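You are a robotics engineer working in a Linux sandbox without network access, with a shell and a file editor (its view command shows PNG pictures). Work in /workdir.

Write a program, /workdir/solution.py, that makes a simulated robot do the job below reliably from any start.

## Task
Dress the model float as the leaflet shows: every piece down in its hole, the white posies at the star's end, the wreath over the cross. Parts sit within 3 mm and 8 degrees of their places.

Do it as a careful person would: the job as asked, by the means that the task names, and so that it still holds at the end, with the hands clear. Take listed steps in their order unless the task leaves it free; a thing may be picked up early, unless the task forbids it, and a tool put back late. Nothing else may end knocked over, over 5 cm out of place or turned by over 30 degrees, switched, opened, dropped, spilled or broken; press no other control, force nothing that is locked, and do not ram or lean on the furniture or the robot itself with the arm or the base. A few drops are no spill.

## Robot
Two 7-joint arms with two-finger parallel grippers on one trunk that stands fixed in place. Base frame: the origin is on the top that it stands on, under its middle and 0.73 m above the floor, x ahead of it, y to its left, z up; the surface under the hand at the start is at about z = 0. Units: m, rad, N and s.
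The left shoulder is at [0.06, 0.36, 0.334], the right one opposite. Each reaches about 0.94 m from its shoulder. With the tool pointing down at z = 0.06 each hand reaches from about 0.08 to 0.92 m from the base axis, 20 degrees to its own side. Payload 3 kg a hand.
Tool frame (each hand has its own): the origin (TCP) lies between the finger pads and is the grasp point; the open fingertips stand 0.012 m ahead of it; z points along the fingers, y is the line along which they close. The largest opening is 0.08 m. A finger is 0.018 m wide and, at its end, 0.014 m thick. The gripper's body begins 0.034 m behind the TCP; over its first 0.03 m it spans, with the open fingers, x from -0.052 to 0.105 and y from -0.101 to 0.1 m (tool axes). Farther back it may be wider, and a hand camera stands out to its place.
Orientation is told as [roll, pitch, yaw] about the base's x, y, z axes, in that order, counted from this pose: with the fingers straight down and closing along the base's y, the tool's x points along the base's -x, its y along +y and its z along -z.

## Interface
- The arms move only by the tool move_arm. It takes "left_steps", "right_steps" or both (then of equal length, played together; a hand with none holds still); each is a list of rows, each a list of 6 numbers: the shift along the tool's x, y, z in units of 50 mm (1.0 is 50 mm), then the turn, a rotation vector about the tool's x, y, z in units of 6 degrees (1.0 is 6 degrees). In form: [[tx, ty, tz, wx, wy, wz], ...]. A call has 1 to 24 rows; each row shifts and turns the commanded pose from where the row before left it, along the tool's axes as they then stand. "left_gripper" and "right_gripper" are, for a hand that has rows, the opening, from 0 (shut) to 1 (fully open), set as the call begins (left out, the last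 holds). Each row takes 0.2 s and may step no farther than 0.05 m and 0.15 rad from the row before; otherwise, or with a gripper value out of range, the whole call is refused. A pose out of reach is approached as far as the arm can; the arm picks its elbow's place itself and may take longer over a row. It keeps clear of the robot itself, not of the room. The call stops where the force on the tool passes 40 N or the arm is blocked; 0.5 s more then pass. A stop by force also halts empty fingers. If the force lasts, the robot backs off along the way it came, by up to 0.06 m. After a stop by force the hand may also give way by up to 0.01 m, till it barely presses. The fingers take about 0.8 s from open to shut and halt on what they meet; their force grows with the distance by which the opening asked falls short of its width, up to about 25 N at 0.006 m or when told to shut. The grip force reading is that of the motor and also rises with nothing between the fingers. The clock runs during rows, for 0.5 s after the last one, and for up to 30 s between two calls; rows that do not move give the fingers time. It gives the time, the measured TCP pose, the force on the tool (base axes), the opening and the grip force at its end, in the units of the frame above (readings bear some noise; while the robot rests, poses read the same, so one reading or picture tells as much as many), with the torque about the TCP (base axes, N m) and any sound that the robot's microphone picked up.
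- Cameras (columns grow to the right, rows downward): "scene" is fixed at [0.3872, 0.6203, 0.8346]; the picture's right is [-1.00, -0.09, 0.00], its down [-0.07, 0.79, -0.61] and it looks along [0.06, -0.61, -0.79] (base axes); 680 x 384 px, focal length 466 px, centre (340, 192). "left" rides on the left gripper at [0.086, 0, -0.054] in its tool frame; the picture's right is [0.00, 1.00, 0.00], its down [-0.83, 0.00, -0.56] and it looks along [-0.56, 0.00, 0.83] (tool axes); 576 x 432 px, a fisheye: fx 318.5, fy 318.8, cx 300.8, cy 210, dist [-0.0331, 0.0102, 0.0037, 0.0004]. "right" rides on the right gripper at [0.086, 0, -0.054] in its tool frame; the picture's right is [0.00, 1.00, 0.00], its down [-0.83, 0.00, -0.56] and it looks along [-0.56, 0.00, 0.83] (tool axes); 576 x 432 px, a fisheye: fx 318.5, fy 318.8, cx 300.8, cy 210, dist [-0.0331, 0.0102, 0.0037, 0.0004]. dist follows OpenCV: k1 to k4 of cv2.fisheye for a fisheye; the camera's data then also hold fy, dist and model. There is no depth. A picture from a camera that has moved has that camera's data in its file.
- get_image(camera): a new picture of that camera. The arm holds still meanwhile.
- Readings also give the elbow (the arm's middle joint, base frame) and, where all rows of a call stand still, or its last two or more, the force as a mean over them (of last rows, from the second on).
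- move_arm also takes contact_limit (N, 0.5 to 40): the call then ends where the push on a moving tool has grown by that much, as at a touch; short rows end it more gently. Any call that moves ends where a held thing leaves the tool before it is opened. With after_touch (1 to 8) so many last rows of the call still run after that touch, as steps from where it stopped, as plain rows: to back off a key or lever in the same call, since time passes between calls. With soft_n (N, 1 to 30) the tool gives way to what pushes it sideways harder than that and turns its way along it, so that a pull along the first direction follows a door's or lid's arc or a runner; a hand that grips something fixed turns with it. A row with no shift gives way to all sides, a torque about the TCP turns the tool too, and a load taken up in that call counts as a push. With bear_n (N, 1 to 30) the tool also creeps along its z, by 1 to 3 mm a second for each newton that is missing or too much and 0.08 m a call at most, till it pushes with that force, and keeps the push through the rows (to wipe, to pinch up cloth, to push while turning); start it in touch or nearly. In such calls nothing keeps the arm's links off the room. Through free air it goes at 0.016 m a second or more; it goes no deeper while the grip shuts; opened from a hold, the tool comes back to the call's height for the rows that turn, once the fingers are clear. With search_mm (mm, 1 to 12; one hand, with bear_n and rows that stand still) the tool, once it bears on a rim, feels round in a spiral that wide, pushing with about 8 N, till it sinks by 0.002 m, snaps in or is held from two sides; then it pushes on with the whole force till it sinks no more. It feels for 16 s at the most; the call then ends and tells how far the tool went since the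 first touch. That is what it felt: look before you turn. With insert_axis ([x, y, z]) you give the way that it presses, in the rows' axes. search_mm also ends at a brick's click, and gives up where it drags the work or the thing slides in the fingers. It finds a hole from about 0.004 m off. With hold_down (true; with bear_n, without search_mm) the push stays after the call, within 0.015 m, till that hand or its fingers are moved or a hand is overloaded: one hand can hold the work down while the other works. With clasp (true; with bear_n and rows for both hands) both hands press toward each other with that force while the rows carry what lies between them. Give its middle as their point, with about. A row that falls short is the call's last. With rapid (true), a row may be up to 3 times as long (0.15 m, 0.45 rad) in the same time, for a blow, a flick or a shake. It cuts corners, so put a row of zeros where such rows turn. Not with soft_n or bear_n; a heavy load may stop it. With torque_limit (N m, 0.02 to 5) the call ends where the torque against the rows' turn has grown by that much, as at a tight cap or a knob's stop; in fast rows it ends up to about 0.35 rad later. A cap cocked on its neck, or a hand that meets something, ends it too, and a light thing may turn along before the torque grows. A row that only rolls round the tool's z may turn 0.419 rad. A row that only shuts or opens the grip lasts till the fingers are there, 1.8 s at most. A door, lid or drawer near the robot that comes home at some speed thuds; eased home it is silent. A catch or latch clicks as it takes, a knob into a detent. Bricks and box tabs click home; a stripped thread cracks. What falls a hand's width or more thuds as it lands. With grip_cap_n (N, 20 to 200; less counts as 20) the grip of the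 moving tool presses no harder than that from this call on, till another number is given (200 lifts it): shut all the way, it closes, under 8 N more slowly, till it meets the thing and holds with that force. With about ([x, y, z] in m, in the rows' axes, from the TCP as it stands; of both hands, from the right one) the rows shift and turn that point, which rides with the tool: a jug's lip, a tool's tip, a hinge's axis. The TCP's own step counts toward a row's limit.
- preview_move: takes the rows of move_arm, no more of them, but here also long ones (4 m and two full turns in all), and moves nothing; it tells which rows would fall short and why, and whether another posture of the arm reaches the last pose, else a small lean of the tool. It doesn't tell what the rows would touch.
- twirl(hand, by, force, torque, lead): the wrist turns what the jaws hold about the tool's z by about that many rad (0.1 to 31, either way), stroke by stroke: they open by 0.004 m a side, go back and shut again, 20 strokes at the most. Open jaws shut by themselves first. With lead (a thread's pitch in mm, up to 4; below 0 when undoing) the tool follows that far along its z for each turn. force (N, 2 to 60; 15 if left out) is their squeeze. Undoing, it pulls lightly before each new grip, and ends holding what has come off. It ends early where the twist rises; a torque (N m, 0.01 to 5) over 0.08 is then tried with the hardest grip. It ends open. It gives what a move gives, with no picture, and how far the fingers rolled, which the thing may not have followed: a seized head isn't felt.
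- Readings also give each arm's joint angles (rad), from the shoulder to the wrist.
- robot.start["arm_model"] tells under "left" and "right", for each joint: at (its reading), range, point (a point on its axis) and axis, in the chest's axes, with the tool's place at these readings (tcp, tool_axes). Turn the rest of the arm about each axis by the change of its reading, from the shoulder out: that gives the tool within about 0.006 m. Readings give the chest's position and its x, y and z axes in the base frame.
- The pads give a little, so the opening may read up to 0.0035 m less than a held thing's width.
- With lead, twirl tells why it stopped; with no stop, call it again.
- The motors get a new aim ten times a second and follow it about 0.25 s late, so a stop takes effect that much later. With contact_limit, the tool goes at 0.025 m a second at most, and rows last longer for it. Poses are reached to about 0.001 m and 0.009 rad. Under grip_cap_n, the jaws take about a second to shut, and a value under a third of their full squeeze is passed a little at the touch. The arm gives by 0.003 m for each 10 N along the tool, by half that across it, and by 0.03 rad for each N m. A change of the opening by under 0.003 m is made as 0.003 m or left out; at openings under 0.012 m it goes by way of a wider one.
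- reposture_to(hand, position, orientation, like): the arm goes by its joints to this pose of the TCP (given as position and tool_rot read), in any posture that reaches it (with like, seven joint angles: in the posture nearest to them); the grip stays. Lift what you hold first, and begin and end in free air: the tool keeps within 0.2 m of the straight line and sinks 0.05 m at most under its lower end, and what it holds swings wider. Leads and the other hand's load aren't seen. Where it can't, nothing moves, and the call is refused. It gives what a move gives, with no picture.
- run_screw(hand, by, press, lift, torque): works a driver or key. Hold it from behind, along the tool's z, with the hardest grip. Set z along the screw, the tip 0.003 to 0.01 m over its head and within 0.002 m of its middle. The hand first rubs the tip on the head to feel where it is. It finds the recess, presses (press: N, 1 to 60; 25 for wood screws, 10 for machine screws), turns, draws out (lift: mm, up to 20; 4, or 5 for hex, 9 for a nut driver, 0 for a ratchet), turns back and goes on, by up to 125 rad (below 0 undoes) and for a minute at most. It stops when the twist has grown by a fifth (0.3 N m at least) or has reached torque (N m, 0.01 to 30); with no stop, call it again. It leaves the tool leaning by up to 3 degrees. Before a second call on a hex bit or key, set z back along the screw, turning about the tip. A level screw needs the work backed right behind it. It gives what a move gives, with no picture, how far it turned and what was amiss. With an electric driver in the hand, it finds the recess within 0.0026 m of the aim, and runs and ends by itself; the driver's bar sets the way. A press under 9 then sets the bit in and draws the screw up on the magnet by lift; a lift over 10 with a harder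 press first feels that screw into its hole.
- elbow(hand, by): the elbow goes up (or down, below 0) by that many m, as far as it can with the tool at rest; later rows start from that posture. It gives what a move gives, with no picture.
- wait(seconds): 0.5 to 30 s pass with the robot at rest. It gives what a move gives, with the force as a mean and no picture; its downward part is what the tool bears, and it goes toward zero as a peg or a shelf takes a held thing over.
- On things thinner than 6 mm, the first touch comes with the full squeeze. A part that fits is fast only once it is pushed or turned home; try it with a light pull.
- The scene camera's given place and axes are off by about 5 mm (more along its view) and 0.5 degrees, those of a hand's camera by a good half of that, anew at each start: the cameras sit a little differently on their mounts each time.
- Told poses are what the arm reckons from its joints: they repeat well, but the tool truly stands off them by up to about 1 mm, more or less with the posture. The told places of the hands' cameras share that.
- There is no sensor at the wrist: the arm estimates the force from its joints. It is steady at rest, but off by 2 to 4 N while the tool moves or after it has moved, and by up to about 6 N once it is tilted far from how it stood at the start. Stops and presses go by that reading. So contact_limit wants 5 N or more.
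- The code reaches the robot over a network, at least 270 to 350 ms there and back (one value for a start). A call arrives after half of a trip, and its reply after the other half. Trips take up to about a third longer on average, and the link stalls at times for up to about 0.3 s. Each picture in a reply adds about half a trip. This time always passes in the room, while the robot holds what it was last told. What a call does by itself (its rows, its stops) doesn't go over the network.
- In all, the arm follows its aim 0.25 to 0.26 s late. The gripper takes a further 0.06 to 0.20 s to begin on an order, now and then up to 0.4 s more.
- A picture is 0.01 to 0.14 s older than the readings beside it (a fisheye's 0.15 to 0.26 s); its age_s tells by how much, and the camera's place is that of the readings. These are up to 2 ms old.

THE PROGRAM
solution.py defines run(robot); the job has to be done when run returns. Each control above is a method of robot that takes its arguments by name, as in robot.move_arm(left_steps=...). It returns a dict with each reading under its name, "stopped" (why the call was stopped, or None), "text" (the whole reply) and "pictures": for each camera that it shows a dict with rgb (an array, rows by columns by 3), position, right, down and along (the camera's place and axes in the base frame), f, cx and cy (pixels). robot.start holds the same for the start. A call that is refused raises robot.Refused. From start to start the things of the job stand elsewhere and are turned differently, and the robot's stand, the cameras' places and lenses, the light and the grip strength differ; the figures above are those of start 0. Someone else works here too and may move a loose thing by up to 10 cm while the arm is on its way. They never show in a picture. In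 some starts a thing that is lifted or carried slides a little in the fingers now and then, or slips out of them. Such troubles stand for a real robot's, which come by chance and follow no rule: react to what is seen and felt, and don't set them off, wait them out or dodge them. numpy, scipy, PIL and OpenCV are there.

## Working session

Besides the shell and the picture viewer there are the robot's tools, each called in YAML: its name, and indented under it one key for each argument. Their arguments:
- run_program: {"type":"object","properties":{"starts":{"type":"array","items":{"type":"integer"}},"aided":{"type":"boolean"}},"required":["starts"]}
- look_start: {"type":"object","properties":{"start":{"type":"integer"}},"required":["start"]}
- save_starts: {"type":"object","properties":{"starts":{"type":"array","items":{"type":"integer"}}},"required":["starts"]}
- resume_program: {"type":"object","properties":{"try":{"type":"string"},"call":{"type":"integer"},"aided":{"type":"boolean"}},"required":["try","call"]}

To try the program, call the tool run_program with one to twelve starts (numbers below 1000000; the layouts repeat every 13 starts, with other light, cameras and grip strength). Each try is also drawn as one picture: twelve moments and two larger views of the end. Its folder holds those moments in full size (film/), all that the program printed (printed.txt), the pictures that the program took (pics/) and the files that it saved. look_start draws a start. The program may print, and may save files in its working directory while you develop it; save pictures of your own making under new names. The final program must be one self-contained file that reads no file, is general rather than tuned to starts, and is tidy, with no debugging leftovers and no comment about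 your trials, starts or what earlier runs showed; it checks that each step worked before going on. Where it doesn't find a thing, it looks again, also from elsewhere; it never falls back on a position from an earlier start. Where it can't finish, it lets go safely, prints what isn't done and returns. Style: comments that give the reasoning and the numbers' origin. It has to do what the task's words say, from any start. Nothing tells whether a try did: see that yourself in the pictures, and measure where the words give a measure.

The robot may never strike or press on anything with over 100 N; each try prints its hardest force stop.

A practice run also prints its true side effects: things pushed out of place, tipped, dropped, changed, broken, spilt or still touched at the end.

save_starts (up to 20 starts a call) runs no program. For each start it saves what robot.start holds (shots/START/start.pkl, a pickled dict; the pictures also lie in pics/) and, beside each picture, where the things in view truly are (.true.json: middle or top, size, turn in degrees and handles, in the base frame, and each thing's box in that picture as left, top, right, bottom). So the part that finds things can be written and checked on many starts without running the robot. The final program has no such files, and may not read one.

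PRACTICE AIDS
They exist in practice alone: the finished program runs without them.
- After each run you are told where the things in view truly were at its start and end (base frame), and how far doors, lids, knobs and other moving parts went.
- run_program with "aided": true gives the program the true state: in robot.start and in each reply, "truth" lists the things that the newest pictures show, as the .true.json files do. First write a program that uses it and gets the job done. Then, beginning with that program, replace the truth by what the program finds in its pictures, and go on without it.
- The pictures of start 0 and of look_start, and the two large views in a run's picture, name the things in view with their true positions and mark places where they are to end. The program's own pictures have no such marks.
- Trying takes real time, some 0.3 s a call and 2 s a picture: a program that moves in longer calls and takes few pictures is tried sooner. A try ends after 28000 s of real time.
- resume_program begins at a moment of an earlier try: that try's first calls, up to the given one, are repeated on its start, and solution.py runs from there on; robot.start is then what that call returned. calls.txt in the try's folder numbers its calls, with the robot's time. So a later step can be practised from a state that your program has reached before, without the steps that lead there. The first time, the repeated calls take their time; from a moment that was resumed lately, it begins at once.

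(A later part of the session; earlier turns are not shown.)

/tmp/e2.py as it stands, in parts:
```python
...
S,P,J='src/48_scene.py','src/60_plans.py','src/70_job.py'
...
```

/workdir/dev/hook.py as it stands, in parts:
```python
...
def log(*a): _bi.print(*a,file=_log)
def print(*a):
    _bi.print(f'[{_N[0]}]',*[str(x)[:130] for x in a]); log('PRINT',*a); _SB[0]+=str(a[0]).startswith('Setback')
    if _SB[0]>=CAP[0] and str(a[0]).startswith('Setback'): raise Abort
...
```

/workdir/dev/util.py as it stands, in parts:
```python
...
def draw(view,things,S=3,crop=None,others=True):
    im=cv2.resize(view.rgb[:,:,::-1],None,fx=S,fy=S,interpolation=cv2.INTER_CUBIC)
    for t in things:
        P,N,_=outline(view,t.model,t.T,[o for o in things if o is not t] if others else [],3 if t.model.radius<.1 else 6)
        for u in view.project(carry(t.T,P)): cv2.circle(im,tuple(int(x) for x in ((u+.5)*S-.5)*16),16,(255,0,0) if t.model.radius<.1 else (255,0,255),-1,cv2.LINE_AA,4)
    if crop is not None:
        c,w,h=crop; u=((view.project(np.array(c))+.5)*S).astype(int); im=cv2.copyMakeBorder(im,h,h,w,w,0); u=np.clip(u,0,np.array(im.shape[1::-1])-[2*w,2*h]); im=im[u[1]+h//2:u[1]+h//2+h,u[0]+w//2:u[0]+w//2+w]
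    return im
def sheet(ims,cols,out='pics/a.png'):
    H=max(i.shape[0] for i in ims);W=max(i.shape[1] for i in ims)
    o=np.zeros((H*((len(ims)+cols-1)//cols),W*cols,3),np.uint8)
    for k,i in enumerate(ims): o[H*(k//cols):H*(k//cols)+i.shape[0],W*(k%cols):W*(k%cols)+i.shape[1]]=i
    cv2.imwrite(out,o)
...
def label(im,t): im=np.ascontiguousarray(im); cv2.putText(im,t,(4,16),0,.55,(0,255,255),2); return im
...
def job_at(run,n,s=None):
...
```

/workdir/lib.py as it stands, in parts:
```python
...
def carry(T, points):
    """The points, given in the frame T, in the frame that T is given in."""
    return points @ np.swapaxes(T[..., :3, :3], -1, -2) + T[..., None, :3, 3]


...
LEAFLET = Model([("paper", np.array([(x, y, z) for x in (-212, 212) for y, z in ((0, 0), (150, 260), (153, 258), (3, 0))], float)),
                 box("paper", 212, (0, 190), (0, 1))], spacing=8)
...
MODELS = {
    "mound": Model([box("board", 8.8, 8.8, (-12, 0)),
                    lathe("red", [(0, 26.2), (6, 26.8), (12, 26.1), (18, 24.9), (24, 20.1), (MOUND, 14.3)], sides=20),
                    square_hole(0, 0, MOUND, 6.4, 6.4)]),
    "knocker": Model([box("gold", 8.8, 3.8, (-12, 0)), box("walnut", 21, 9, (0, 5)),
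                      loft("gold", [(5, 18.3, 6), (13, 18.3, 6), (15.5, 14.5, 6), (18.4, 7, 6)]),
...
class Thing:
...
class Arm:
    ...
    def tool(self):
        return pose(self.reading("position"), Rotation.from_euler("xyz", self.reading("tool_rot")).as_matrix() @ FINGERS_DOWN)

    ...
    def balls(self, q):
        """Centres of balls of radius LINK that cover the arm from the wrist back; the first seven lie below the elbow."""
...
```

```bash
cd /workdir; export OMP_NUM_THREADS=1 OPENBLAS_NUM_THREADS=1; cat dev/util.py | cut -c1-240; cat dev/ov.py | cut -c1-240;  L=runs/020_start61/log.txt; grep -n "PRINT\|^> \(take\|lay\|push\|surv\)\|scene float" $L | cut -c1-200 | sed -n 1,70p
```

```text
from lib import *
import pickle,glob,time,json
np.set_printoptions(precision=2,suppress=True,linewidth=200)
def load(f): return pickle.load(open(f,'rb'))
def toolpose(r,h): return pose(r[h+'_position'],Rotation.from_euler('xyz',r[h+'_tool_rot']).as_matrix()@FINGERS_DOWN)
def mkview(f,h,mount):
    p=load(f); v=View(p,mount,np.ones(3),toolpose(p['reading'],h),p['reading'][h+'_width']); v.name=f.split('/')[-1][:-4]; v.p=p; return v
def draw(view,things,S=3,crop=None,others=True):
    im=cv2.resize(view.rgb[:,:,::-1],None,fx=S,fy=S,interpolation=cv2.INTER_CUBIC)
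    for t in things:
        P,N,_=outline(view,t.model,t.T,[o for o in things if o is not t] if others else [],3 if t.model.radius<.1 else 6)
        for u in view.project(carry(t.T,P)): cv2.circle(im,tuple(int(x) for x in ((u+.5)*S-.5)*16),16,(255,0,0) if t.model.radius<.1 else (255,0,255),-1,cv2.LINE_AA,4)
    if crop is not None:
        c,w,h=crop; u=((view.project(np.array(c))+.5)*S).astype(int); im=cv2.copyMakeBorder(im,h,h,w,w,0); u=np.clip(u,0,np.array(im.shape[1::-1])-[2*w,2*h]); im=im[u[1]+h//2:u[1]+h//2+h,u[0]+w//2:u[0]+w//2+w]
    return im
def sheet(ims,cols,out='pics/a.png'):
    H=max(i.shape[0] for i in ims);W=max(i.shape[1] for i in ims)
    o=np.zeros((H*((len(ims)+cols-1)//cols),W*cols,3),np.uint8)
    for k,i in enumerate(ims): o[H*(k//cols):H*(k//cols)+i.shape[0],W*(k%cols):W*(k%cols)+i.shape[1]]=i
    cv2.imwrite(out,o)
SURV={int(d.split('start')[1]):d for d in sorted(glob.glob('runs/007_*')+glob.glob('runs/008_*'))}
def truth(s):
    T={}
    for c in ('scene','left','right'):
        for t in json.load(open(f'shots/{s}/pics/000_{c}.true.json'))['things']: T[(t['name'],tuple(t['centre']))]=t
    return list(T.values())
def yaw(T): return np.degrees(np.arctan2(T[1,0],T[0,0]))
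def ortho(view,T,model,z0,z1,half,S=8):
    # picture of the plane through the axis, facing the camera
    e=spot(inv(T),view.eye); u=unit(np.cross([0,0,1],e))
    zz=np.arange(z1,z0,-1/S); xx=np.arange(-half,half,1/S)
    P=(xx[None,:,None]*u+zz[:,None,None]*UP)*MM
    px=view.project(carry(T,P.reshape(-1,3))).reshape(len(zz),len(xx),2).astype(np.float32)
    im=cv2.remap(view.rgb[:,:,::-1],px,None,cv2.INTER_CUBIC)
    pts,_,_=outline(view,model,T,[],1)
    n=np.cross(u,UP); t=(0-e@n)/((pts-e)@n); Q=(e+(pts-e)*t[:,None])/MM
    for q in Q: cv2.circle(im,(int((q@u+half)*S),int((z1-q[2])*S)),1,(255,0,0),-1)
    for z in range(int(z0)//10*10+10,int(z1),10):
        y=int((z1-z)*S); cv2.line(im,(0,y),(12,y),(0,255,255),1); cv2.putText(im,str(z),(12,y+4),0,.4,(0,255,255),1)
    for x in range(-half//5*5,half,5): X=int((x+half)*S); cv2.line(im,(X,0),(X,10 if x%10 else 20),(0,255,255),1)
    return im
def surv(s,hands=('right','left')):
    C=load('dev/cal.pkl')[s]
    return [mkview(f,h,C[h][0]) for h in hands for f in sorted(glob.glob(f'{SURV[s]}/{h[0]}?.pkl'))],C[hands[0]][1]
def orthophoto(v,z,x0,x1,y0,y1,S):
    xs=np.arange(x1,x0,-1e-3/S); ys=np.arange(y1,y0,-1e-3/S)
    P=np.stack([*np.meshgrid(xs,ys,indexing='ij'),np.full((len(xs),len(ys)),z)],-1)
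    return cv2.remap(v.rgb[:,:,::-1],v.project(P).astype(np.float32),None,cv2.INTER_CUBIC)
def plan(v,T,z,hx,hy,S=3,grid=20):
    xs=np.arange(-hx,hx,1/S); ys=np.arange(hy,-hy,-1/S)
    X,Y=np.meshgrid(xs,ys); P=np.stack([X,Y,np.full(X.shape,z)],-1)*MM
    im=cv2.remap(v.rgb[:,:,::-1],v.project(carry(T,P.reshape(-1,3))).reshape(*X.shape,2).astype(np.float32),None,cv2.INTER_CUBIC)
    for x in range(-(hx//grid)*grid,hx,grid):
        cv2.putText(im,str(x),(int((x+hx)*S)-8,12),0,.35,(0,255,255))
        for y in range(-(hy//grid)*grid,hy,grid): cv2.circle(im,(int((x+hx)*S),int((hy-y)*S)),1,(255,255,0),-1)
    for y in range(-(hy//grid)*grid,hy,grid): cv2.putText(im,str(y),(0,int((hy-y)*S)+4),0,.35,(0,255,255))
    return im
def rv(run,n):
    p=load(f'runs/{run}/v%03d.pkl'%n); p['rgb']=cv2.imdecode(p['rgb'],1); h=p['side']
    o='left' if h=='right' else 'right'; v=View(p,p['mount'],p.get('white',np.ones(3)),toolpose(p['reading'],h),p['reading'][h+'_width'],[Thing('hand',Model(gripper_solids(p['reading'][o+'_width']),spacing=None),toolpose(p['reading'],o))]);
def label(im,t): im=np.ascontiguousarray(im); cv2.putText(im,t,(4,16),0,.55,(0,255,255),2); return im
def show(run,ns,cols=4,S=.75): sheet([label(cv2.resize(rv(run,n).rgb[:,:,::-1],None,fx=S,fy=S),str(n)) for n in ns],cols)
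KIND={'gilt candlestick':'candlestick','little lantern':'lantern','brass knocker':'knocker','white posy':'white posy','pink posy':'pink posy','little taper':'taper','wooden cross':'cross','yellow wreath':'wreath'}
def tthing(t):
    if t['name']=='model float': return Thing('float',FLOAT,flat_pose(*t['centre'][:2],0,t['yaw']*DEG))
    m=MODELS[KIND[t['name']]]; A=rot(UP*t['yaw']*DEG)@rot((t['tilt']*DEG,0,0)); return Thing(KIND[t['name']],m,pose(t['centre']-A@m.centre,A))
ALL={**MODELS,'float':FLOAT,'board':BOARD,'leaflet':LEAFLET,'stand':STAND}
def things_of(v): return [Thing(k,ALL[k],T,FLAT if f else FREE) for k,T,f in v.p['things']]
def over(run,n,S=2,nxt=True):
    v=rv(run,n); src=v
    if nxt:
        try: src=rv(run,n+1)
        except Exception: pass
    th=[t for t in things_of(src) if t.kind not in('stand',)]
    if v.p['load']: k,T,G=(src.p['load'] if src.p['load'] and src.side==v.side else v.p['load']); th.append(Thing(k,MODELS[k],v.tool@T))
    return label(draw(v,th,S),str(n))
class Rb: pass
def job_at(run,n,s=None):
    v=rv(run,n); s=int(run.split('start')[1])%13 if s is None else s
    r=Rb(); r.start=load(f'shots/{s}/start.pkl'); J=Job(r); J.arms[0].readings.update(v.p['reading'])
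    S=Scene.__new__(Scene); th=things_of(v); S.arms=J.arms; g=lambda k:[t for t in th if t.kind==k]
    S.stand,S.float,S.boards,S.leaflet=g('stand')[0],g('float')[0],g('board'),(g('leaflet')+[None])[0]
    S.table=load(f'dev/scene{22 if s==9 else s}.pkl')[0]; S.loose=[]; S.seated={}
    for t in th:
        if t.kind in MODELS:
            pl=[p for p in PLACES if p.kind==t.kind and sits_at(t.kind,t.T,S.goal(p),.003)]
            if pl: S.seated[pl[0]]=t
            else: S.loose.append(t)
    J.scene=S
    if v.p['load']:
        k,T,G=v.p['load']; a=[a for a in J.arms if a.side==v.side][0]; a.load=Load(Thing(k,MODELS[k],a.tool@T),a.tool,SITES[k][0],SITES[k][0].opening); a.load.T=T; a.load.gripped=G
    return J,v
def desc(p): return f"{p.arm.side[0]} {p.site.role}{p.site.height*1e3:.0f} m{p.margin*1e3:.1f} tilt{np.degrees(angle(p.tool[:3,2],-UP)):.0f} pitch{np.degrees(angle(p.tool[:3,2],-p.piece.T[:3,2])):.0f}"
from dev.util import *
import sys
run=sys.argv[1]; ns=[int(a) for a in sys.argv[2:]]
S=1.5 if len(ns)<=4 else 1
sheet([over(run,n,S) for n in ns],2 if len(ns)<=4 else 3)
1:> survey
129:  scene float [419.  -2.] -29.1 boards 2 seated 0 missing {} odd ['lantern[116. 205.  13.]', 'candlestick[130. 264.  11.]', 'candlestick[ 730. -251.   11.]'] cpu 25
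131:> take <knocker [629. -67.  28.] right head23 m9.0 tilt0 op19 sk0 ptilt0> 
190:> take <mound [168. 105.  29.] right head14 m9.0 tilt0 op61 sk0 ptilt0> 
256:> take <candlestick [ 653. -304.   26.] right head31 m9.0 tilt0 op25 sk0 ptilt0> 
315:> take <candlestick [264. 201.  34.] right head31 m9.0 tilt0 op25 sk0 ptilt0> 
387:> take <candlestick [ 730. -251.   11.] right foot2 m9.0 tilt4 op30 sk0 ptilt94> 
468:> push <PUSH lantern [118. 207.  13.] right by [-75. -50.   0.] z43 op35 merit3.0>
536:PRINT Setback: the lantern isn't where it was.
537:> survey
659:  scene float [418.  -4.] -27.9 boards 2 seated 5 missing {} odd ['candlestick[129. 264.  11.]', 'lantern[ 58. 162.  13.]'] cpu 25
661:> take <candlestick [129. 264.  11.] right foot-4 m3.0 tilt21 op31 sk3 ptilt94> 
702:PRINT Setback: the candlestick isn't where the right hand should hold it.
720:PRINT Setback: the candlestick isn't where the right hand should hold it.
734:PRINT Setback: the candlestick isn't where the right hand should hold it.
735:> survey
799:  scene float [417.  -4.] -28.1 boards 2 seated 5 missing {} odd ['lantern[ 57. 162.  13.]'] cpu 17
814:PRINT Setback: the candlestick isn't where the right hand should hold it.
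828:PRINT Setback: the candlestick isn't where the right hand should hold it.
842:PRINT Setback: the candlestick isn't where the right hand should hold it.
860:PRINT Setback: the candlestick isn't where the right hand should hold it.
861:> survey
929:  scene float [417.  -3.] -28.0 boards 2 seated 5 missing {} odd ['lantern[ 58. 163.  13.]'] cpu 17
944:PRINT Setback: the candlestick isn't where the right hand should hold it.
961:PRINT Setback: the candlestick isn't where the right hand should hold it.
975:PRINT Setback: the candlestick isn't where the right hand should hold it.
995:PRINT Setback: the candlestick isn't where the right hand should hold it.
996:> survey
1066:  scene float [417.  -4.] -28.0 boards 2 seated 5 missing {} odd ['lantern[ 57. 161.  13.]'] cpu 17
1067:> lay_down right
1076:PRINT Setback: the right hand didn't get to its aim: stopped (right hand): the arm was blocked (forearm on something outside); the commanded pose is now the measured one.
1077:> survey
1143:  scene float [417.  -4.] -28.1 boards 2 seated 5 missing {} odd ['lantern[ 57. 161.  13.]'] cpu 15
1144:> lay_down right
1168:> take <white posy [ 717. -154.   43.] right head45 m9.0 tilt0 op36 sk0 ptilt0> 
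1226:> take <pink posy [ 672. -111.   43.] right head45 m9.0 tilt0 op36 sk0 ptilt0> 
1283:> take <pink posy [313. 250.  43.] right head45 m9.0 tilt0 op36 sk0 ptilt0> 
1349:> take <white posy [267. 294.  43.] right head45 m9.0 tilt0 op36 sk0 ptilt0> 
1406:> take <lantern [ 576. -208.   54.] right head50 m6.0 tilt0 op35 sk0 ptilt0> 
1467:> take <lantern [ 622. -251.   54.] right head50 m9.0 tilt0 op35 sk0 ptilt0> 
1522:> take <lantern [214. 152.  53.] right head50 m9.0 tilt0 op35 sk0 ptilt0> 
1583:> take <lantern [ 57. 161.  13.] right foot2 m3.0 tilt2 op30 sk0 ptilt88> 
1660:> take <taper [ 581. -114.   36.] right head34 m9.0 tilt0 op19 sk0 ptilt0> 
1719:> take <taper [ 533. -163.   36.] right head34 m6.0 tilt0 op19 sk0 ptilt0> 
1774:> take <taper [259. 109.  36.] right head34 m9.0 tilt0 op19 sk0 ptilt0> 
1831:> take <cross [ 529. -257.   76.] right head110 m9.0 tilt0 op20 sk0 ptilt0> 
1885:> take <wreath [356. 206.  27.] right head14 m9.0 tilt10 op47 sk0 ptilt0> 
1974:> survey
2024:  scene float [417.  -4.] -28.1 boards 2 seated 18 missing {} odd ['candlestick[ 476. -504.   11.]'] cpu 11
2026:> take <candlestick [ 476. -504.   11.] right foot2 m9.0 tilt11 op30 sk0 ptilt94> 
2061:> lay_down left
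2095:> take <candlestick [634.  25.  11.] left head31 m9.0 tilt44 op25 sk0 ptilt94> 
2145:> take <taper [309. 158.  36.] right head34 m9.0 tilt0 op19 sk0 ptilt0> 
2199:PRINT Setback: the taper doesn't go into its place.
```

```bash
cd /workdir; export OMP_NUM_THREADS=1 OPENBLAS_NUM_THREADS=1
cat > /tmp/a.py <<'EOF'
from dev.util import *
run='020_start61'; ims=[]
for n in (112,113,114,116,117,118):
    v=rv(run,n)
    if v.p['load']: k,T,G=v.p['load']; th=Thing(k,MODELS[k],v.tool@T)
    else:
        w=rv(run,n-1 if n!=118 else 116); k,T,G=w.p['load']; th=Thing(k,MODELS[k],w.tool@T)
    ims.append(label(draw(v,[th],3,(th.centre,420,420)),str(n)))
sheet(ims,3)
EOF
python /tmp/a.py; L=runs/020_start61/log.txt; sed -n '1067,1076p;1144,1167p' $L | cut -c1-200; sed -n '2026,2205p' $L | grep -v "fit confirm\|repo\|look " | cut -c1-200
```

```text
> lay_down right
    [737] t1326 l repo n0 [391.7 515.4 388. ] q [-0.4 -0.6 -0.   2.5 -0.   1.3 -0.8] F [ 2. -0. -1.] w80.0   
    [738] t1328 r repo n0 [ 442.8 -526.8  131. ] q [-0.4  0.  -0.   2.6 -0.3  0.5 -1. ] F [ 1. -1.  0.] w22.4   
    [739] look right v194
      fit find_load candlestick n97 s0.54 w0.53 d[-0.2 -0.1  0. ] r[-0.1 -0.1  0. ] 
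      load candlestick [-6.4  0.4  7.7] [-0.09 -0.08  0.99] doubts 0
      fit confirm board n19 s0.91 w0.93 d[0.5 0.3 0. ] r[ 0.  0. -0.] 
    OTHER POSTURE [-0.43  0.06 -0.03  2.72 -0.1   0.29 -1.39] [-0.79  0.48  0.14  2.26  0.67  1.03 -3.37]
    [740] t1331 r repo n0 [ 435.5 -540.8  114.8] q [-0.4  0.1 -0.   2.7 -0.1  0.3 -1.4] F [ 1.  1. -0.] w22.4 stopped (right hand): the arm was blocked (forearm on something outside)  
PRINT Setback: the right hand didn't get to its aim: stopped (right hand): the arm was blocked (forearm on something outside); the commanded pose is now the measured one.
> lay_down right
    [801] t1427 l repo n0 [391.5 514.6 387.8] q [-0.4 -0.6 -0.   2.5 -0.   1.3 -0.8] F [ 2. -0.  1.] w80.0   
    [802] t1430 r repo n0 [ 470.7 -510.   138. ] q [-0.3  0.  -0.1  2.6 -0.3  0.4 -1.7] F [ 0. -0.  1.] w21.9   
    [803] look right v210
      fit find_load candlestick n132 s0.84 w0.81 d[-0.3  0.9 -0.2] r[0.  0.9 0.6] 
      load candlestick [-7.2  0.4  7.7] [-0.1  -0.07  0.99] doubts 0
      fit confirm board n27 s0.97 w0.97 d[0.6 0.8 0. ] r[-0.  0. -0.] 
    [804] t1434 r repo n0 [ 487.5 -511.5   55.1] q [-0.5  0.6  0.1  2.   0.2  1.3 -3.4] F [1. 0. 1.] w21.9   
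    [806] t1436 r move n2 cont=6 [ 487.5 -511.6   35.4] q [-0.5  0.6  0.1  2.   0.2  1.2 -3.4] F [1. 1. 1.] w21.9   
    [807] t1438 r move n1 grip=0.4 [ 487.4 -511.5   35.2] q [-0.5  0.6  0.1  2.   0.2  1.2 -3.4] F [1. 2. 1.] w31.9   
    [808] t1440 r move n7 [ 486.8 -511.1   75.7] q [-0.5  0.6  0.1  2.   0.2  1.3 -3.4] F [ 2.  1. -0.] w31.9   
> search [ 470. -500.   25.] 
    [809] t1447 r repo n0 [ 475.4 -482.3  196.1] q [-0.2 -0.1 -0.1  2.6  0.4  0.7  1.2] F [1. 1. 1.] w31.9   
    [811] t1449 r move n1 grip=1.0 [ 474.7 -482.3  195.1] q [-0.2 -0.1 -0.1  2.6  0.4  0.7  1.2] F [2. 0. 2.] w80.0   
    [812] look right v211
    [813] t1452 r repo n0 [ 453.  -492.1  195.6] q [-0.2 -0.1 -0.1  2.5  0.   1.   0.1] F [1. 0. 1.] w80.0   
    [814] look right v212
    OTHER POSTURE [-0.18 -0.09 -0.13  2.56 -0.36  0.78 -1.  ] [-0.29 -0.09 -0.02  2.56 -0.34  0.78 -1.02]
    [815] t1456 r repo n0 [ 460.  -515.8  195.4] q [-0.2 -0.1 -0.1  2.6 -0.4  0.8 -1. ] F [0. 1. 0.] w80.0   
    [816] look right v213
      fit confirm float n8 s0.80 w0.88 d[-0.1  1.6  0. ] r[-0. -0. -0.] 
      fit confirm board n73 s0.88 w0.87 d[ 0.   0.4 -0. ] r[ 0. -0. -0.] 
  searched: missing {} ['candlestick[ 477. -504.   11.] 0.68']
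  chose <white posy [ 717. -154.   43.] right head45 m9.0 tilt0 op36 sk0 ptilt0> 3.0s
> take <candlestick [ 476. -504.   11.] right foot2 m9.0 tilt11 op30 sk0 ptilt94> 
      fit measure candlestick n130 s0.71 w0.72 d[ 0.  -0.4  0. ] r[0.  0.  0.3] 
  chose <candlestick [ 476. -504.   11.] right foot2 m9.0 tilt11 op30 sk0 ptilt94> 0.6s
    [1297] t2184 r move n6 grip=0.38 [ 488.6 -516.6   69.9] q [-0.3  0.3 -0.1  2.4  0.2  0.6  0.3] F [0. 0. 1.] w30.4   
      fit measure candlestick n158 s0.67 w0.68 d[0.5 0.2 0. ] r[0.  0.  0.1] 
    [1300] t2189 r move n4 cont=6 [ 486.3 -514.5   15.6] q [-0.3  0.5 -0.   2.4  0.2  0.5  0.3] F [-0.  0. -0.] w30.4   
    [1301] t2190 r move n1 grip=0.0 [ 486.2 -514.5   15.7] q [-0.3  0.5 -0.   2.4  0.2  0.5  0.3] F [0. 0. 0.] w22.2   
    [1302] t2192 r move n6 [ 485.6 -514.2   45. ] q [-0.3  0.4 -0.1  2.4  0.2  0.5  0.3] F [-1. -1. -0.] w22.2   
      fit find_load candlestick n209 s0.67 w0.64 d[0.3 0.2 0.1] r[ 0.1  0.1 -0.4] 
      load candlestick [-0.6  0.3  3.9] [0.97 0.01 0.26] doubts 0
> hand_over right  
    [1305] t2195 r move n2 [ 486.4 -514.   105. ] q [-0.3  0.2 -0.1  2.4  0.2  0.7  0.3] F [ 0. -1. -0.] w22.2   
      fit find_load candlestick n209 s0.70 w0.68 d[ 0.2 -0.4  0.1] r[ 0.3 -0.1 -0.3] 
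      load candlestick [-0.6  0.4  3.9] [0.97 0.01 0.25] doubts 0
    [1310] t2206 l move n1 grip=0.31 [636.3 210.  360.3] q [-0.1  0.5  0.2  1.3  0.5  1.9 -1.6] F [ 2. -1.  0.] w25.5   
      fit hand_over candlestick n124 s0.82 w0.83 d[1.7 3.2 0.9] r[ 0.2  0.1 -0.2] 
    [1313] t2210 l move n3 cont=6 [606.3 186.4 323.8] q [-0.1  0.4  0.2  1.5  0.5  1.8 -1.7] F [ 2. -0.  2.] w25.5   
      fit hand_over candlestick n280 s0.73 w0.73 d[1.3 2.8 0.7] r[ 0.2 -0.  -0.1] 
    [1316] t2214 l move n2 cont=6 [585.  167.7 300.1] q [-0.   0.4  0.2  1.7  0.5  1.7 -1.7] F [ 3. -1.  2.] w25.5   
    [1317] t2215 l move n1 grip=0.0 [585.1 167.9 300.2] q [-0.   0.4  0.2  1.7  0.5  1.7 -1.7] F [ 3. -1.  1.] w18.6   
    [1318] t2216 r move n1 grip=0.43 [565.4 143.9 287.2] q [ 1.   0.4 -0.2  2.1 -0.2 -0.1 -3. ] F [1. 1. 1.] w34.4   
    [1319] t2218 r move n5 [521.9 105.6 342.3] q [ 1.2  0.1 -0.4  2.2 -0.3 -0.  -2.9] F [2. 0. 1.] w34.4   
      fit find_load candlestick n153 s0.62 w0.60 d[ 0.3  0.5 -0.7] r[-0.3 -0.5  0.2] 
      load candlestick [-5.9  0.5 29.4] [ 0.21 -0.01 -0.98] doubts 0
> lay_down left
      fit find_load candlestick n155 s0.69 w0.70 d[0.8 0.3 0.1] r[-0.2  0.1 -0.1] 
      load candlestick [-5.9  0.4 29.4] [ 0.21 -0.   -0.98] doubts 0
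    [1327] t2234 l move n1 [637.2  30.2  86.6] q [-0.3  0.9  0.7  1.7  0.2  0.8 -2.4] F [2. 0. 0.] w18.4   
    [1329] t2238 l move n3 cont=6 [636.   31.1  28.6] q [-0.2  1.   0.7  1.7  0.1  0.7 -2.4] F [ 1. -0.  1.] w18.4   
    [1330] t2239 l move n1 grip=0.32 [636.   31.2  28.7] q [-0.2  1.   0.7  1.7  0.1  0.7 -2.4] F [ 1. -1.  1.] w25.5   
    [1331] t2241 l move n7 [636.2  31.1  68.6] q [-0.2  1.   0.7  1.7  0.2  0.8 -2.4] F [ 2. -0.  1.] w25.5   
> search [630.  20.  19.] 
    [1333] t2243 l move n4 [635.2  31.2 248.9] q [-0.4  0.7  0.9  1.7  0.3  1.  -2.3] F [ 3. -1. -0.] w25.5   
    [1337] t2249 l move n1 grip=1.0 [645.8  43.2 213. ] q [ 0.6  0.5 -0.   1.7 -0.3  0.9 -1.4] F [2. 1. 1.] w80.0   
    [1340] t2251 l move n2 [645.6  42.8 273.8] q [ 0.6  0.4  0.   1.7 -0.3  1.1 -1.5] F [2. 2. 0.] w80.0   
    [1343] t2256 l move n1 grip=1.0 [599.2  50.6 254. ] q [ 0.5  0.4  0.   1.6 -0.1  1.3 -0.2] F [1. 1. 0.] w80.0   
    [1346] t2258 l move n1 [598.9  50.7 262.7] q [ 0.5  0.4  0.   1.6 -0.1  1.3 -0.2] F [2. 0. 0.] w80.0   
    [1349] t2262 l move n2 grip=1.0 [609.8   6.9 202.9] q [0.4 0.5 0.1 1.7 0.2 1.1 1. ] F [2. 0. 1.] w80.0   
  searched: missing {} ['candlestick[634.  25.  11.] 0.70']
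  chose <candlestick [634.  25.  11.] left head31 m9.0 tilt44 op25 sk0 ptilt94> 0.7s
> take <candlestick [634.  25.  11.] left head31 m9.0 tilt44 op25 sk0 ptilt94> 
    [1352] t2268 l move n6 grip=1.0 [642.4  36.1 192. ] q [0.3 0.6 0.1 1.6 0.4 1.1 1.1] F [ 2. -0.  1.] w80.0   
      fit measure candlestick n82 s0.71 w0.72 d[-0.3 -0.1  0. ] r[ 0.  -0.   0.1] 
  chose <candlestick [634.  25.  11.] left head31 m9.0 tilt44 op25 sk0 ptilt94> 0.7s
    [1355] t2272 l move n6 grip=0.31 [658.1  56.7  64.1] q [0.1 0.9 0.2 1.4 0.6 1.2 0.9] F [ 3. -1.  2.] w24.5   
      fit measure candlestick n130 s0.64 w0.63 d[ 0.1  0.4 -0. ] r[ 0.  -0.   0.2] 
    [1358] t2276 l move n4 cont=6 [648.3  43.2  16.6] q [0.2 1.  0.2 1.4 0.6 1.1 0.8] F [ 1. -0.  0.] w24.5   
    [1359] t2277 l move n1 grip=0.0 [648.7  43.4  17. ] q [0.2 1.  0.2 1.4 0.6 1.1 0.9] F [ 2. -2.  2.] w18.6   
    [1360] t2279 l move n6 [647.9  43.6  46.6] q [0.2 0.9 0.2 1.5 0.6 1.1 0.9] F [ 2. -2.  0.] w18.6   
      fit find_load candlestick n146 s0.66 w0.64 d[-0.5  0.2  0.2] r[ 0.  -0.  -0.6] 
      load candlestick [23.9  0.7 29.9] [-0.77 -0.01 -0.64] doubts 0
> seat left candlestick@[34. 72.] 
    [1363] t2283 l move n6 [647.1  43.7 277.5] q [0.1 0.6 0.3 1.5 0.6 1.4 1.1] F [ 1. -1. -0.] w18.6   
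      fit find_load candlestick n145 s0.59 w0.59 d[ 0.6 -0.1  0.1] r[-0.2 -0.2 -0.8] 
      load candlestick [24.   0.7 29.8] [-0.77 -0.01 -0.64] doubts 0
      fit find_load candlestick n145 s0.67 w0.64 d[ 0.4 -0.1 -0.2] r[-0.4 -0.4 -0.2] 
      load candlestick [23.9  0.5 29.9] [-0.77 -0.01 -0.64] doubts 0
    [1369] t2296 l move n4 cont=6 [487.   51.2 162.5] q [ 0.1  0.4  0.3  2.1  0.8  1.2 -2.4] F [ 2. -0.  1.] w18.6   
      fit find_load candlestick n145 s0.67 w0.62 d[ 0.5 -0.1 -0.2] r[-0.5 -0.5 -0.3] 
      load candlestick [23.9  0.6 29.9] [-0.77 -0.01 -0.64] doubts 0
    [1372] t2299 l move n6 cont=6 [486.1  49.1 145.3] q [ 0.2  0.4  0.3  2.1  0.8  1.2 -2.4] F [ 1. -0.  4.] w18.6 stopped in row 6 (left hand): TOUCH  
      fit find_load candlestick n84 s0.59 w0.58 d[ 0.4 -0.3  0.1] r[-0.8 -0.9 -0.3] 
      load candlestick [23.6  0.7 29.8] [-0.77 -0.02 -0.64] doubts 0
> let_go left  
    [1374] t2301 l move n1 grip=0.44 [486.1  49.1 145.2] q [ 0.2  0.4  0.3  2.1  0.8  1.2 -2.4] F [ 2. -0.  3.] w34.8   
    [1375] t2303 l move n6 [486.5  47.7 195.7] q [ 0.1  0.3  0.3  2.1  0.8  1.2 -2.4] F [ 1. -1. -0.] w34.8   
      fit shows candlestick n186 s0.72 w0.72 d[0.4 0.1 0. ] r[ 0.2 -0.2 -0.1] 
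  chose <taper [309. 158.  36.] right head34 m9.0 tilt0 op19 sk0 ptilt0> 0.9s
> take <taper [309. 158.  36.] right head34 m9.0 tilt0 op19 sk0 ptilt0> 
    [1378] t2307 l move n3 [486.8  47.8 295.8] q [ 0.1  0.2  0.3  2.   0.8  1.4 -2.2] F [ 2. -1.  0.] w34.8   
    [1383] t2318 r move n3 grip=1.0 [293.4 167.9 189.8] q [ 1.2  0.3  0.1  2.  -0.6  1.  -1. ] F [ 1. -1.  1.] w79.8   
      fit measure taper n26 s0.85 w0.88 d[ 0.2 -0.7  0. ] r[ 0.   0.  -0.6] 
  chose <taper [307. 157.  36.] right head34 m9.0 tilt0 op19 sk0 ptilt0> 0.9s
    [1386] t2322 r move n2 [294.  167.7 248.9] q [ 1.2  0.2  0.1  2.  -0.5  1.1 -1. ] F [ 2. -0. -1.] w79.8   
    [1389] t2328 r move n4 grip=0.24 [307.7 156.4 108.5] q [ 1.   0.4  0.1  2.1 -0.1  0.6  1.1] F [1. 0. 0.] w18.8   
      fit measure taper n60 s0.85 w0.87 d[0.9 0.8 0. ] r[-0.   0.   0.2] 
    [1392] t2332 r move n4 cont=6 [309.2 157.7  54.9] q [ 1.   0.5  0.1  2.1 -0.1  0.5  1.2] F [2. 1. 2.] w18.8   
    [1393] t2333 r move n1 grip=0.0 [309.2 157.6  54.6] q [ 1.   0.5  0.1  2.1 -0.1  0.5  1.1] F [2. 1. 3.] w11.8   
    [1394] t2335 r move n6 [309.  157.   84.2] q [ 1.   0.5  0.1  2.1 -0.1  0.5  1.1] F [-0.  1. -2.] w11.8   
      fit find_load taper n70 s0.58 w0.48 d[0.6 0.4 0.1] r[ 0.4  0.1 -0.4] 
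      load taper [-0.4  0.4 34.5] [ 0.   -0.01 -1.  ] doubts 0
> seat right taper@[34. 72.] 
    [1397] t2340 r move n7 [307.7 155.9 363.5] q [ 0.9  0.1  0.2  1.9 -0.   1.2  1.1] F [2. 1. 1.] w11.8   
    [1400] t2345 r move n1 [467.    8.3 322.1] q [ 0.7  0.1  0.1  2.  -0.1  1.2 -0.4] F [ 0. -1. -1.] w11.6   
      fit find_load taper n70 s0.61 w0.65 d[-0.7 -0.8  0.1] r[-0.   0.  -0.3] 
      load taper [ 1.2  0.3 34.6] [ 0. -0. -1.] doubts 0
    [1403] t2349 r move n6 [481.   44.6 223.1] q [ 0.7  0.2  0.1  2.1 -0.   0.9 -0.4] F [ 2. -1.  1.] w11.6   
      fit find_load taper n66 s0.58 w0.59 d[0.4 2.  0.1] r[-0.1 -0.  -0.2] 
      load taper [-1.7  0.4 34.5] [ 0.  0. -1.] doubts 0
      fit measure_goal candlestick n144 s0.77 w0.77 d[-0.1 -0.2 -0. ] r[-0.2 -0.2 -0.6] 
    [1406] t2352 r move n3 cont=6 [479.9  41.7 200.5] q [ 0.7  0.3  0.1  2.1 -0.   0.8 -0.4] F [ 2. -0.  1.] w11.6   
      fit find_load taper n68 s0.64 w0.69 d[-0.5 -0.7  0. ] r[ 0.1  0.4 -0.1] 
      load taper [ 0.7  0.3 34.5] [-0.08  0.   -1.  ] doubts 0
      fit measure_goal candlestick n50 s0.86 w0.86 d[-0.3 -0.1 -0. ] r[ 0.3 -0.3  0.7] 
    [1409] t2356 r move n6 cont=6 [479.4  41.6 183.9] q [ 0.7  0.3  0.1  2.2  0.   0.6 -0.4] F [ 1. -1.  5.] w11.6   
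      load taper [28.1 -0.8 56.3] [-0.54  0.01 -0.84] doubts 0
    [1411] t2359 r move n6 [479.3  41.2 215.2] q [ 0.7  0.2  0.1  2.2  0.   0.7 -0.4] F [ 1.  0. -1.] w11.6   
PRINT Setback: the taper doesn't go into its place.
```

View /workdir/pics/a.png

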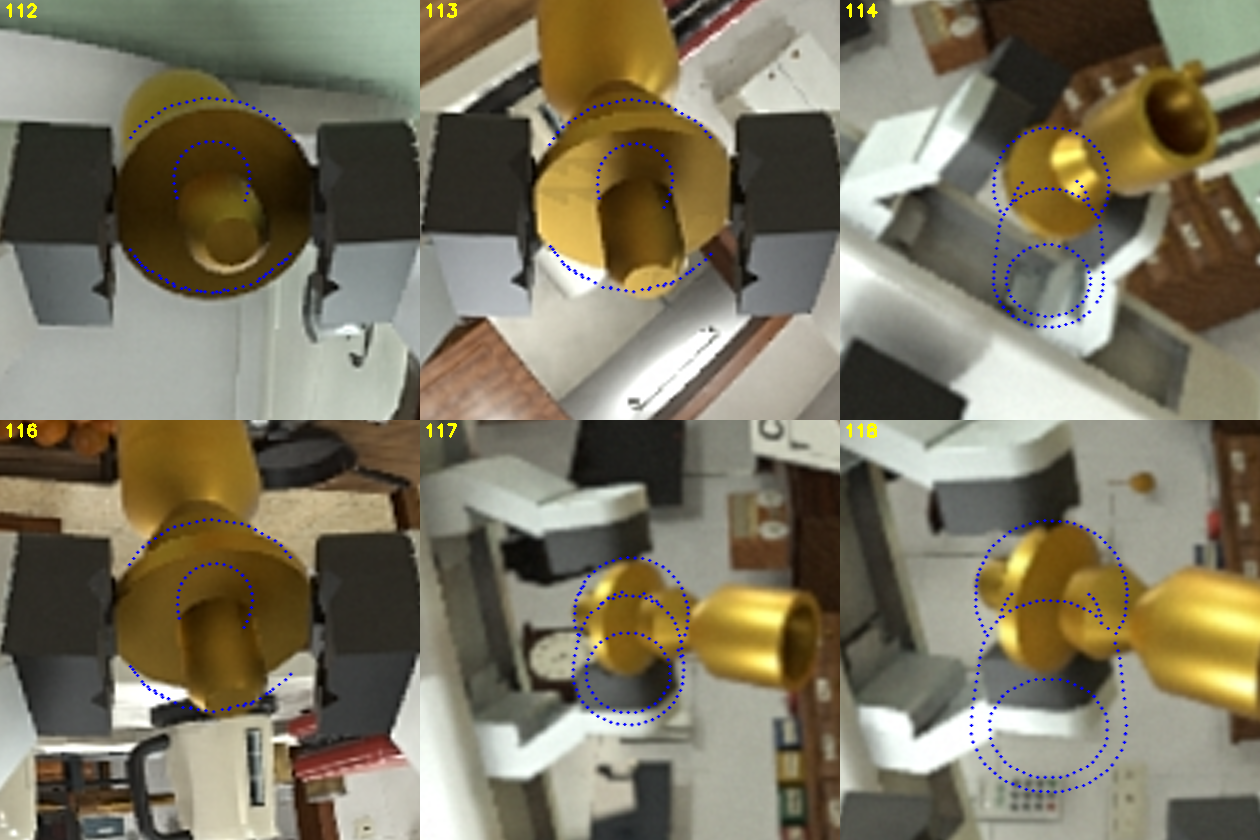

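```bash
cd /workdir; cat > dev/before.sh <<'EOF'
#!/bin/bash
# before.sh run pattern nlines : log lines before each matching PRINT
grep -v "fit confirm" runs/$1/log.txt | grep -B$3 "PRINT.*$2" | sed -e 's/q \[[^]]*\]//' -e 's/stopped in row [0-9]* (.* hand)://' -e 's/  */ /g' | cut -c1-${4:-170}
EOF
chmod +x dev/before.sh; for r in 019_start52 020_start64; do echo == $r; dev/before.sh $r "taper doesn" 17; done; for r in 019_start53 020_start59; do echo == $r; dev/before.sh $r "cross doesn" 17 260; done
```

```text
== 019_start52
 load taper [-26.4 -0.1 21.7] [ 0.77 0. -0.64] doubts 0
 [582] t938 r repo n0 [471.4 50.3 246.2] F [-2. -1. -1.] w11.4 
 [584] t940 r move n1 [472.4 50.7 216.2] F [-1. -2. -1.] w11.4 
 [585] look right v160
 fit find_load taper n39 s0.59 w0.70 d[-0.5 0.2 0.6] r[-0.4 -1. 0.4] 
 load taper [-25.2 0.2 21.4] [ 0.78 0.01 -0.63] doubts 0
 fit measure_goal candlestick n33 s0.68 w0.66 d[-0.2 0.1 -0. ] r[-0.3 0.8 -1.4] 
 [587] t943 r move n2 cont=6 [473.1 51. 198.7] F [-1. -2. -2.] w11.4 
 [588] look right v161
 fit find_load taper n32 s0.70 w0.77 d[ 0.4 0.1 -0.5] r[-0. 0.1 -0. ] 
 load taper [-26.3 -0.1 21.7] [ 0.77 -0. -0.64] doubts 0
 fit measure_goal candlestick n14 s0.84 w0.89 d[ 0.8 1. -0. ] r[ 0.2 -0.7 -0.2] 
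 [590] t946 r move n6 cont=6 [472.1 51.4 181.9] F [ 1. -2. 3.] w11.4 
 [591] look right v162
 fit find_load taper n24 s0.64 w0.75 d[ 0.5 0.1 -0.6] r[-0.2 -0.1 -0.1] 
 load taper [-36.8 -0.6 19.5] [ 0.89 0.03 -0.46] doubts 0
 [592] t949 r move n6 [472.1 51.4 214.4] F [-1. -1. -1.] w11.4 
PRINT Setback: the taper doesn't go into its place.
== 020_start64
 load taper [ 1.1 -0.1 34. ] [-0. -0. -1.] doubts 0
 [955] t1706 r move n5 [527.9 42.5 216.5] F [-0. -0. 4.] w11.9 
 [956] look right v250
 fit find_load taper n74 s0.55 w0.57 d[-0. -0.6 0. ] r[-0.1 0.1 0.3] 
 load taper [ 0.9 -0. 34. ] [-0. -0. -1.] doubts 0
 fit measure_goal candlestick n145 s0.69 w0.69 d[ 0.5 0. -0. ] r[ 0.6 -0.1 -0.6] 
 [958] t1709 r move n2 cont=6 [528.4 42.5 199.7] F [0. 0. 2.] w11.9 
 [959] look right v251
 fit find_load taper n76 s0.60 w0.63 d[-0. -0.9 -0. ] r[-0. 0. 0.8] 
 load taper [ 1.6 -0.2 30. ] [-0.37 0.01 -0.93] doubts 0
 fit measure_goal candlestick n122 s0.64 w0.64 d[ 0.4 -0.5 -0. ] r[ 0. -0. -0.1] 
 [961] t1713 r move n10 cont=6 [528. 31.6 193.7] F [ 1. -2. 3.] w11.9 TOUCH 
 [962] t1730 r move n3 bear=8 sear=4 [531.5 33.6 188.4] F [-2. -3. 10.] w11.9 ] 
 [963] look right v252
 fit find_load taper n66 s0.62 w0.64 d[-0.3 -0.9 -0.3] r[-0.1 -0.6 1.5] 
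 load taper [ 2.6 -0.1 29.9] [-0.37 0.02 -0.93] doubts 0
 [964] t1733 r move n6 [531.1 33.2 217. ] F [-0. -4. 2.] w11.9 
PRINT Setback: the taper doesn't go into its place.
== 019_start53
 load cross [ 0.7 -0. 109.8] [-0.01 0. -1. ] doubts 0
 [777] t1258 r move n5 [405.5 -4.8 281.4] F [-1. 2. 2.] w12.0 
 [778] look right v213
 fit find_load cross n511 s0.61 w0.60 d[0.5 0.6 0. ] r[-0.1 -0.1 0.1] 
 load cross [ 0.5 -0. 109.8] [-0. 0. -1.] doubts 0
 fit measure_goal mound n96 s0.77 w0.75 d[ 0.2 0.8 -0. ] r[-0.3 0.3 -0.1] 
 [780] t1261 r move n2 cont=6 [406.4 -3. 263.9] F [-2. 1. 1.] w12.0 
 [781] look right v214
 fit find_load cross n510 s0.61 w0.60 d[0.5 0.6 0. ] r[-0.1 -0.1 -0.1] 
 load cross [ 0.6 -0.1 109.8] [-0. 0. -1.] doubts 0
 fit measure_goal mound n94 s0.75 w0.73 d[ 0.1 0.7 -0. ] r[ 0.3 -0.3 0.4] 
 [783] t1265 r move n9 cont=6 [404.1 -4.8 260.6] F [-2. 0. 2.] w12.0 TOUCH 
 [784] t1282 r move n3 bear=8 sear=4 [404.5 -4.5 259. ] F [-1. 0. 9.] w12.0 ] 
 [785] look right v215
 fit find_load cross n515 s0.49 w0.34 d[-0. -0.6 0. ] r[-0.6 -0.5 -0.2] 
 load cross [ 7.8 -0.9 108.3] [-0.07 0.01 -1. ] doubts 0
 [786] t1286 r move n8 [403.6 -5.3 296.9] F [1. 1. 0.] w12.0 
PRINT Setback: the cross doesn't go into its place.
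== 020_start59
 load cross [ -0.4 0.1 109.7] [ 0. -0. -1.] doubts 0
 [698] t1104 r move n5 [419.9 41.5 280.7] F [-1. 0. 2.] w12.1 
 [699] look right v187
 fit find_load cross n514 s0.67 w0.66 d[ 0.7 0.5 -0. ] r[0.1 0.1 0. ] 
 load cross [ -0.5 0. 109.7] [ 0. -0. -1.] doubts 0
 fit measure_goal mound n96 s0.81 w0.80 d[ 0.2 0.1 -0. ] r[ 0.1 0.1 -0.2] 
 [701] t1106 r move n2 cont=6 [420. 42.4 264.8] F [ 0. -1. 2.] w12.1 
 [702] look right v188
 fit find_load cross n514 s0.66 w0.64 d[ 0.7 0.4 -0. ] r[ 0.1 0.1 -0. ] 
 load cross [ -0.5 0. 109.7] [ 0.01 -0. -1. ] doubts 0
 fit measure_goal mound n94 s0.79 w0.78 d[ 0.2 0.1 -0. ] r[ 0.2 -0.3 -0.4] 
 [704] t1109 r move n9 cont=6 [418.8 41.8 260.5] F [ 0. -0. 2.] w12.1 TOUCH 
 [705] t1127 r move n3 bear=8 sear=4 [419.3 42.2 259.4] F [0. 0. 8.] w12.1 ] 
 [706] look right v189
 fit find_load cross n513 s0.54 w0.47 d[ 0.2 -0.8 0.1] r[-0.4 -0.3 -0.6] 
 load cross [ 0.8 -1.3 109.6] [ 0. 0.01 -1. ] doubts 0
 [707] t1130 r move n8 [418.2 42.3 297.7] F [-0. 1. 1.] w12.1 
PRINT Setback: the cross doesn't go into its place.
```

```bash
cd /workdir; export OMP_NUM_THREADS=1 OPENBLAS_NUM_THREADS=1
cat > /tmp/a.py <<'EOF'
from dev.util import *
J,v=job_at('020_start61',194,0); S=J.scene
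print('leaflet',(S.leaflet.T[:3,3]*1e3).round(),yaw(S.leaflet.T),(carry(S.leaflet.T,LEAFLET.corners)*1e3).round())
a=J.arms[1]
for q in (a.joints,np.array([-0.43,0.06,-0.03,2.72,-0.1,0.29,-1.39])):
    print((a.balls(q[None])[0]*1e3).round().tolist())
ims=[cv2.resize(cv2.imread('runs/020_start61/film/'+f),None,fx=1,fy=1) for f in sorted(__import__('os').listdir('runs/020_start61/film'))[7:9]]
ims+=[label(rv('020_start61',n).rgb[:,:,::-1],str(n)) for n in (194,184)]
sheet(ims,2)
EOF
python /tmp/a.py; ls runs/020_start61/film; grep -n "^74[01]\|^739" runs/020_start61/calls.txt | cut -c1-400
```

```text
leaflet [ 279. -178.    0.] 139.49603174474333 [[ 440. -315.    0.]
 [ 343. -429.  260.]
 [ 341. -432.  258.]
 [ 439. -318.    0.]
 [ 118.  -40.    0.]
 [  21. -154.  260.]
 [  19. -156.  258.]
 [ 116.  -42.    0.]
 [ 440. -315.    0.]
 [ 440. -315.    1.]
 [ 317. -460.    0.]
 [ 317. -460.    1.]
 [ 118.  -40.    0.]
 [ 118.  -40.    1.]
 [  -5. -184.    0.]
 [  -5. -184.    1.]]
[[465.0, -504.0, 348.0], [377.0, -491.0, 343.0], [388.0, -420.0, 334.0], [353.0, -416.0, 406.0], [314.0, -433.0, 481.0], [280.0, -451.0, 547.0], [250.0, -438.0, 610.0], [126.0, -446.0, 647.0], [168.0, -345.0, 647.0], [35.0, -425.0, 334.0], [85.0, -295.0, 334.0], [63.0, -361.0, 429.0], [66.0, -362.0, 508.0], [69.0, -363.0, 587.0]]
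[[423.0, -530.0, 334.0], [342.0, -500.0, 314.0], [367.0, -432.0, 312.0], [339.0, -429.0, 387.0], [302.0, -446.0, 463.0], [269.0, -463.0, 530.0], [247.0, -452.0, 595.0], [127.0, -454.0, 644.0], [175.0, -355.0, 644.0], [31.0, -424.0, 334.0], [89.0, -296.0, 334.0], [65.0, -362.0, 429.0], [69.0, -364.0, 507.0], [74.0, -366.0, 586.0]]
00_0s.png
01_50s.png
02_119s.png
03_224s.png
04_355s.png
05_554s.png
06_805s.png
07_1008s.png
08_1245s.png
09_1614s.png
10_1986s.png
11_2359s.png
739:739 1328.2 s get_image
740:740 1330.9 s reposture_to
741:741 1331.4 s preview_move
```

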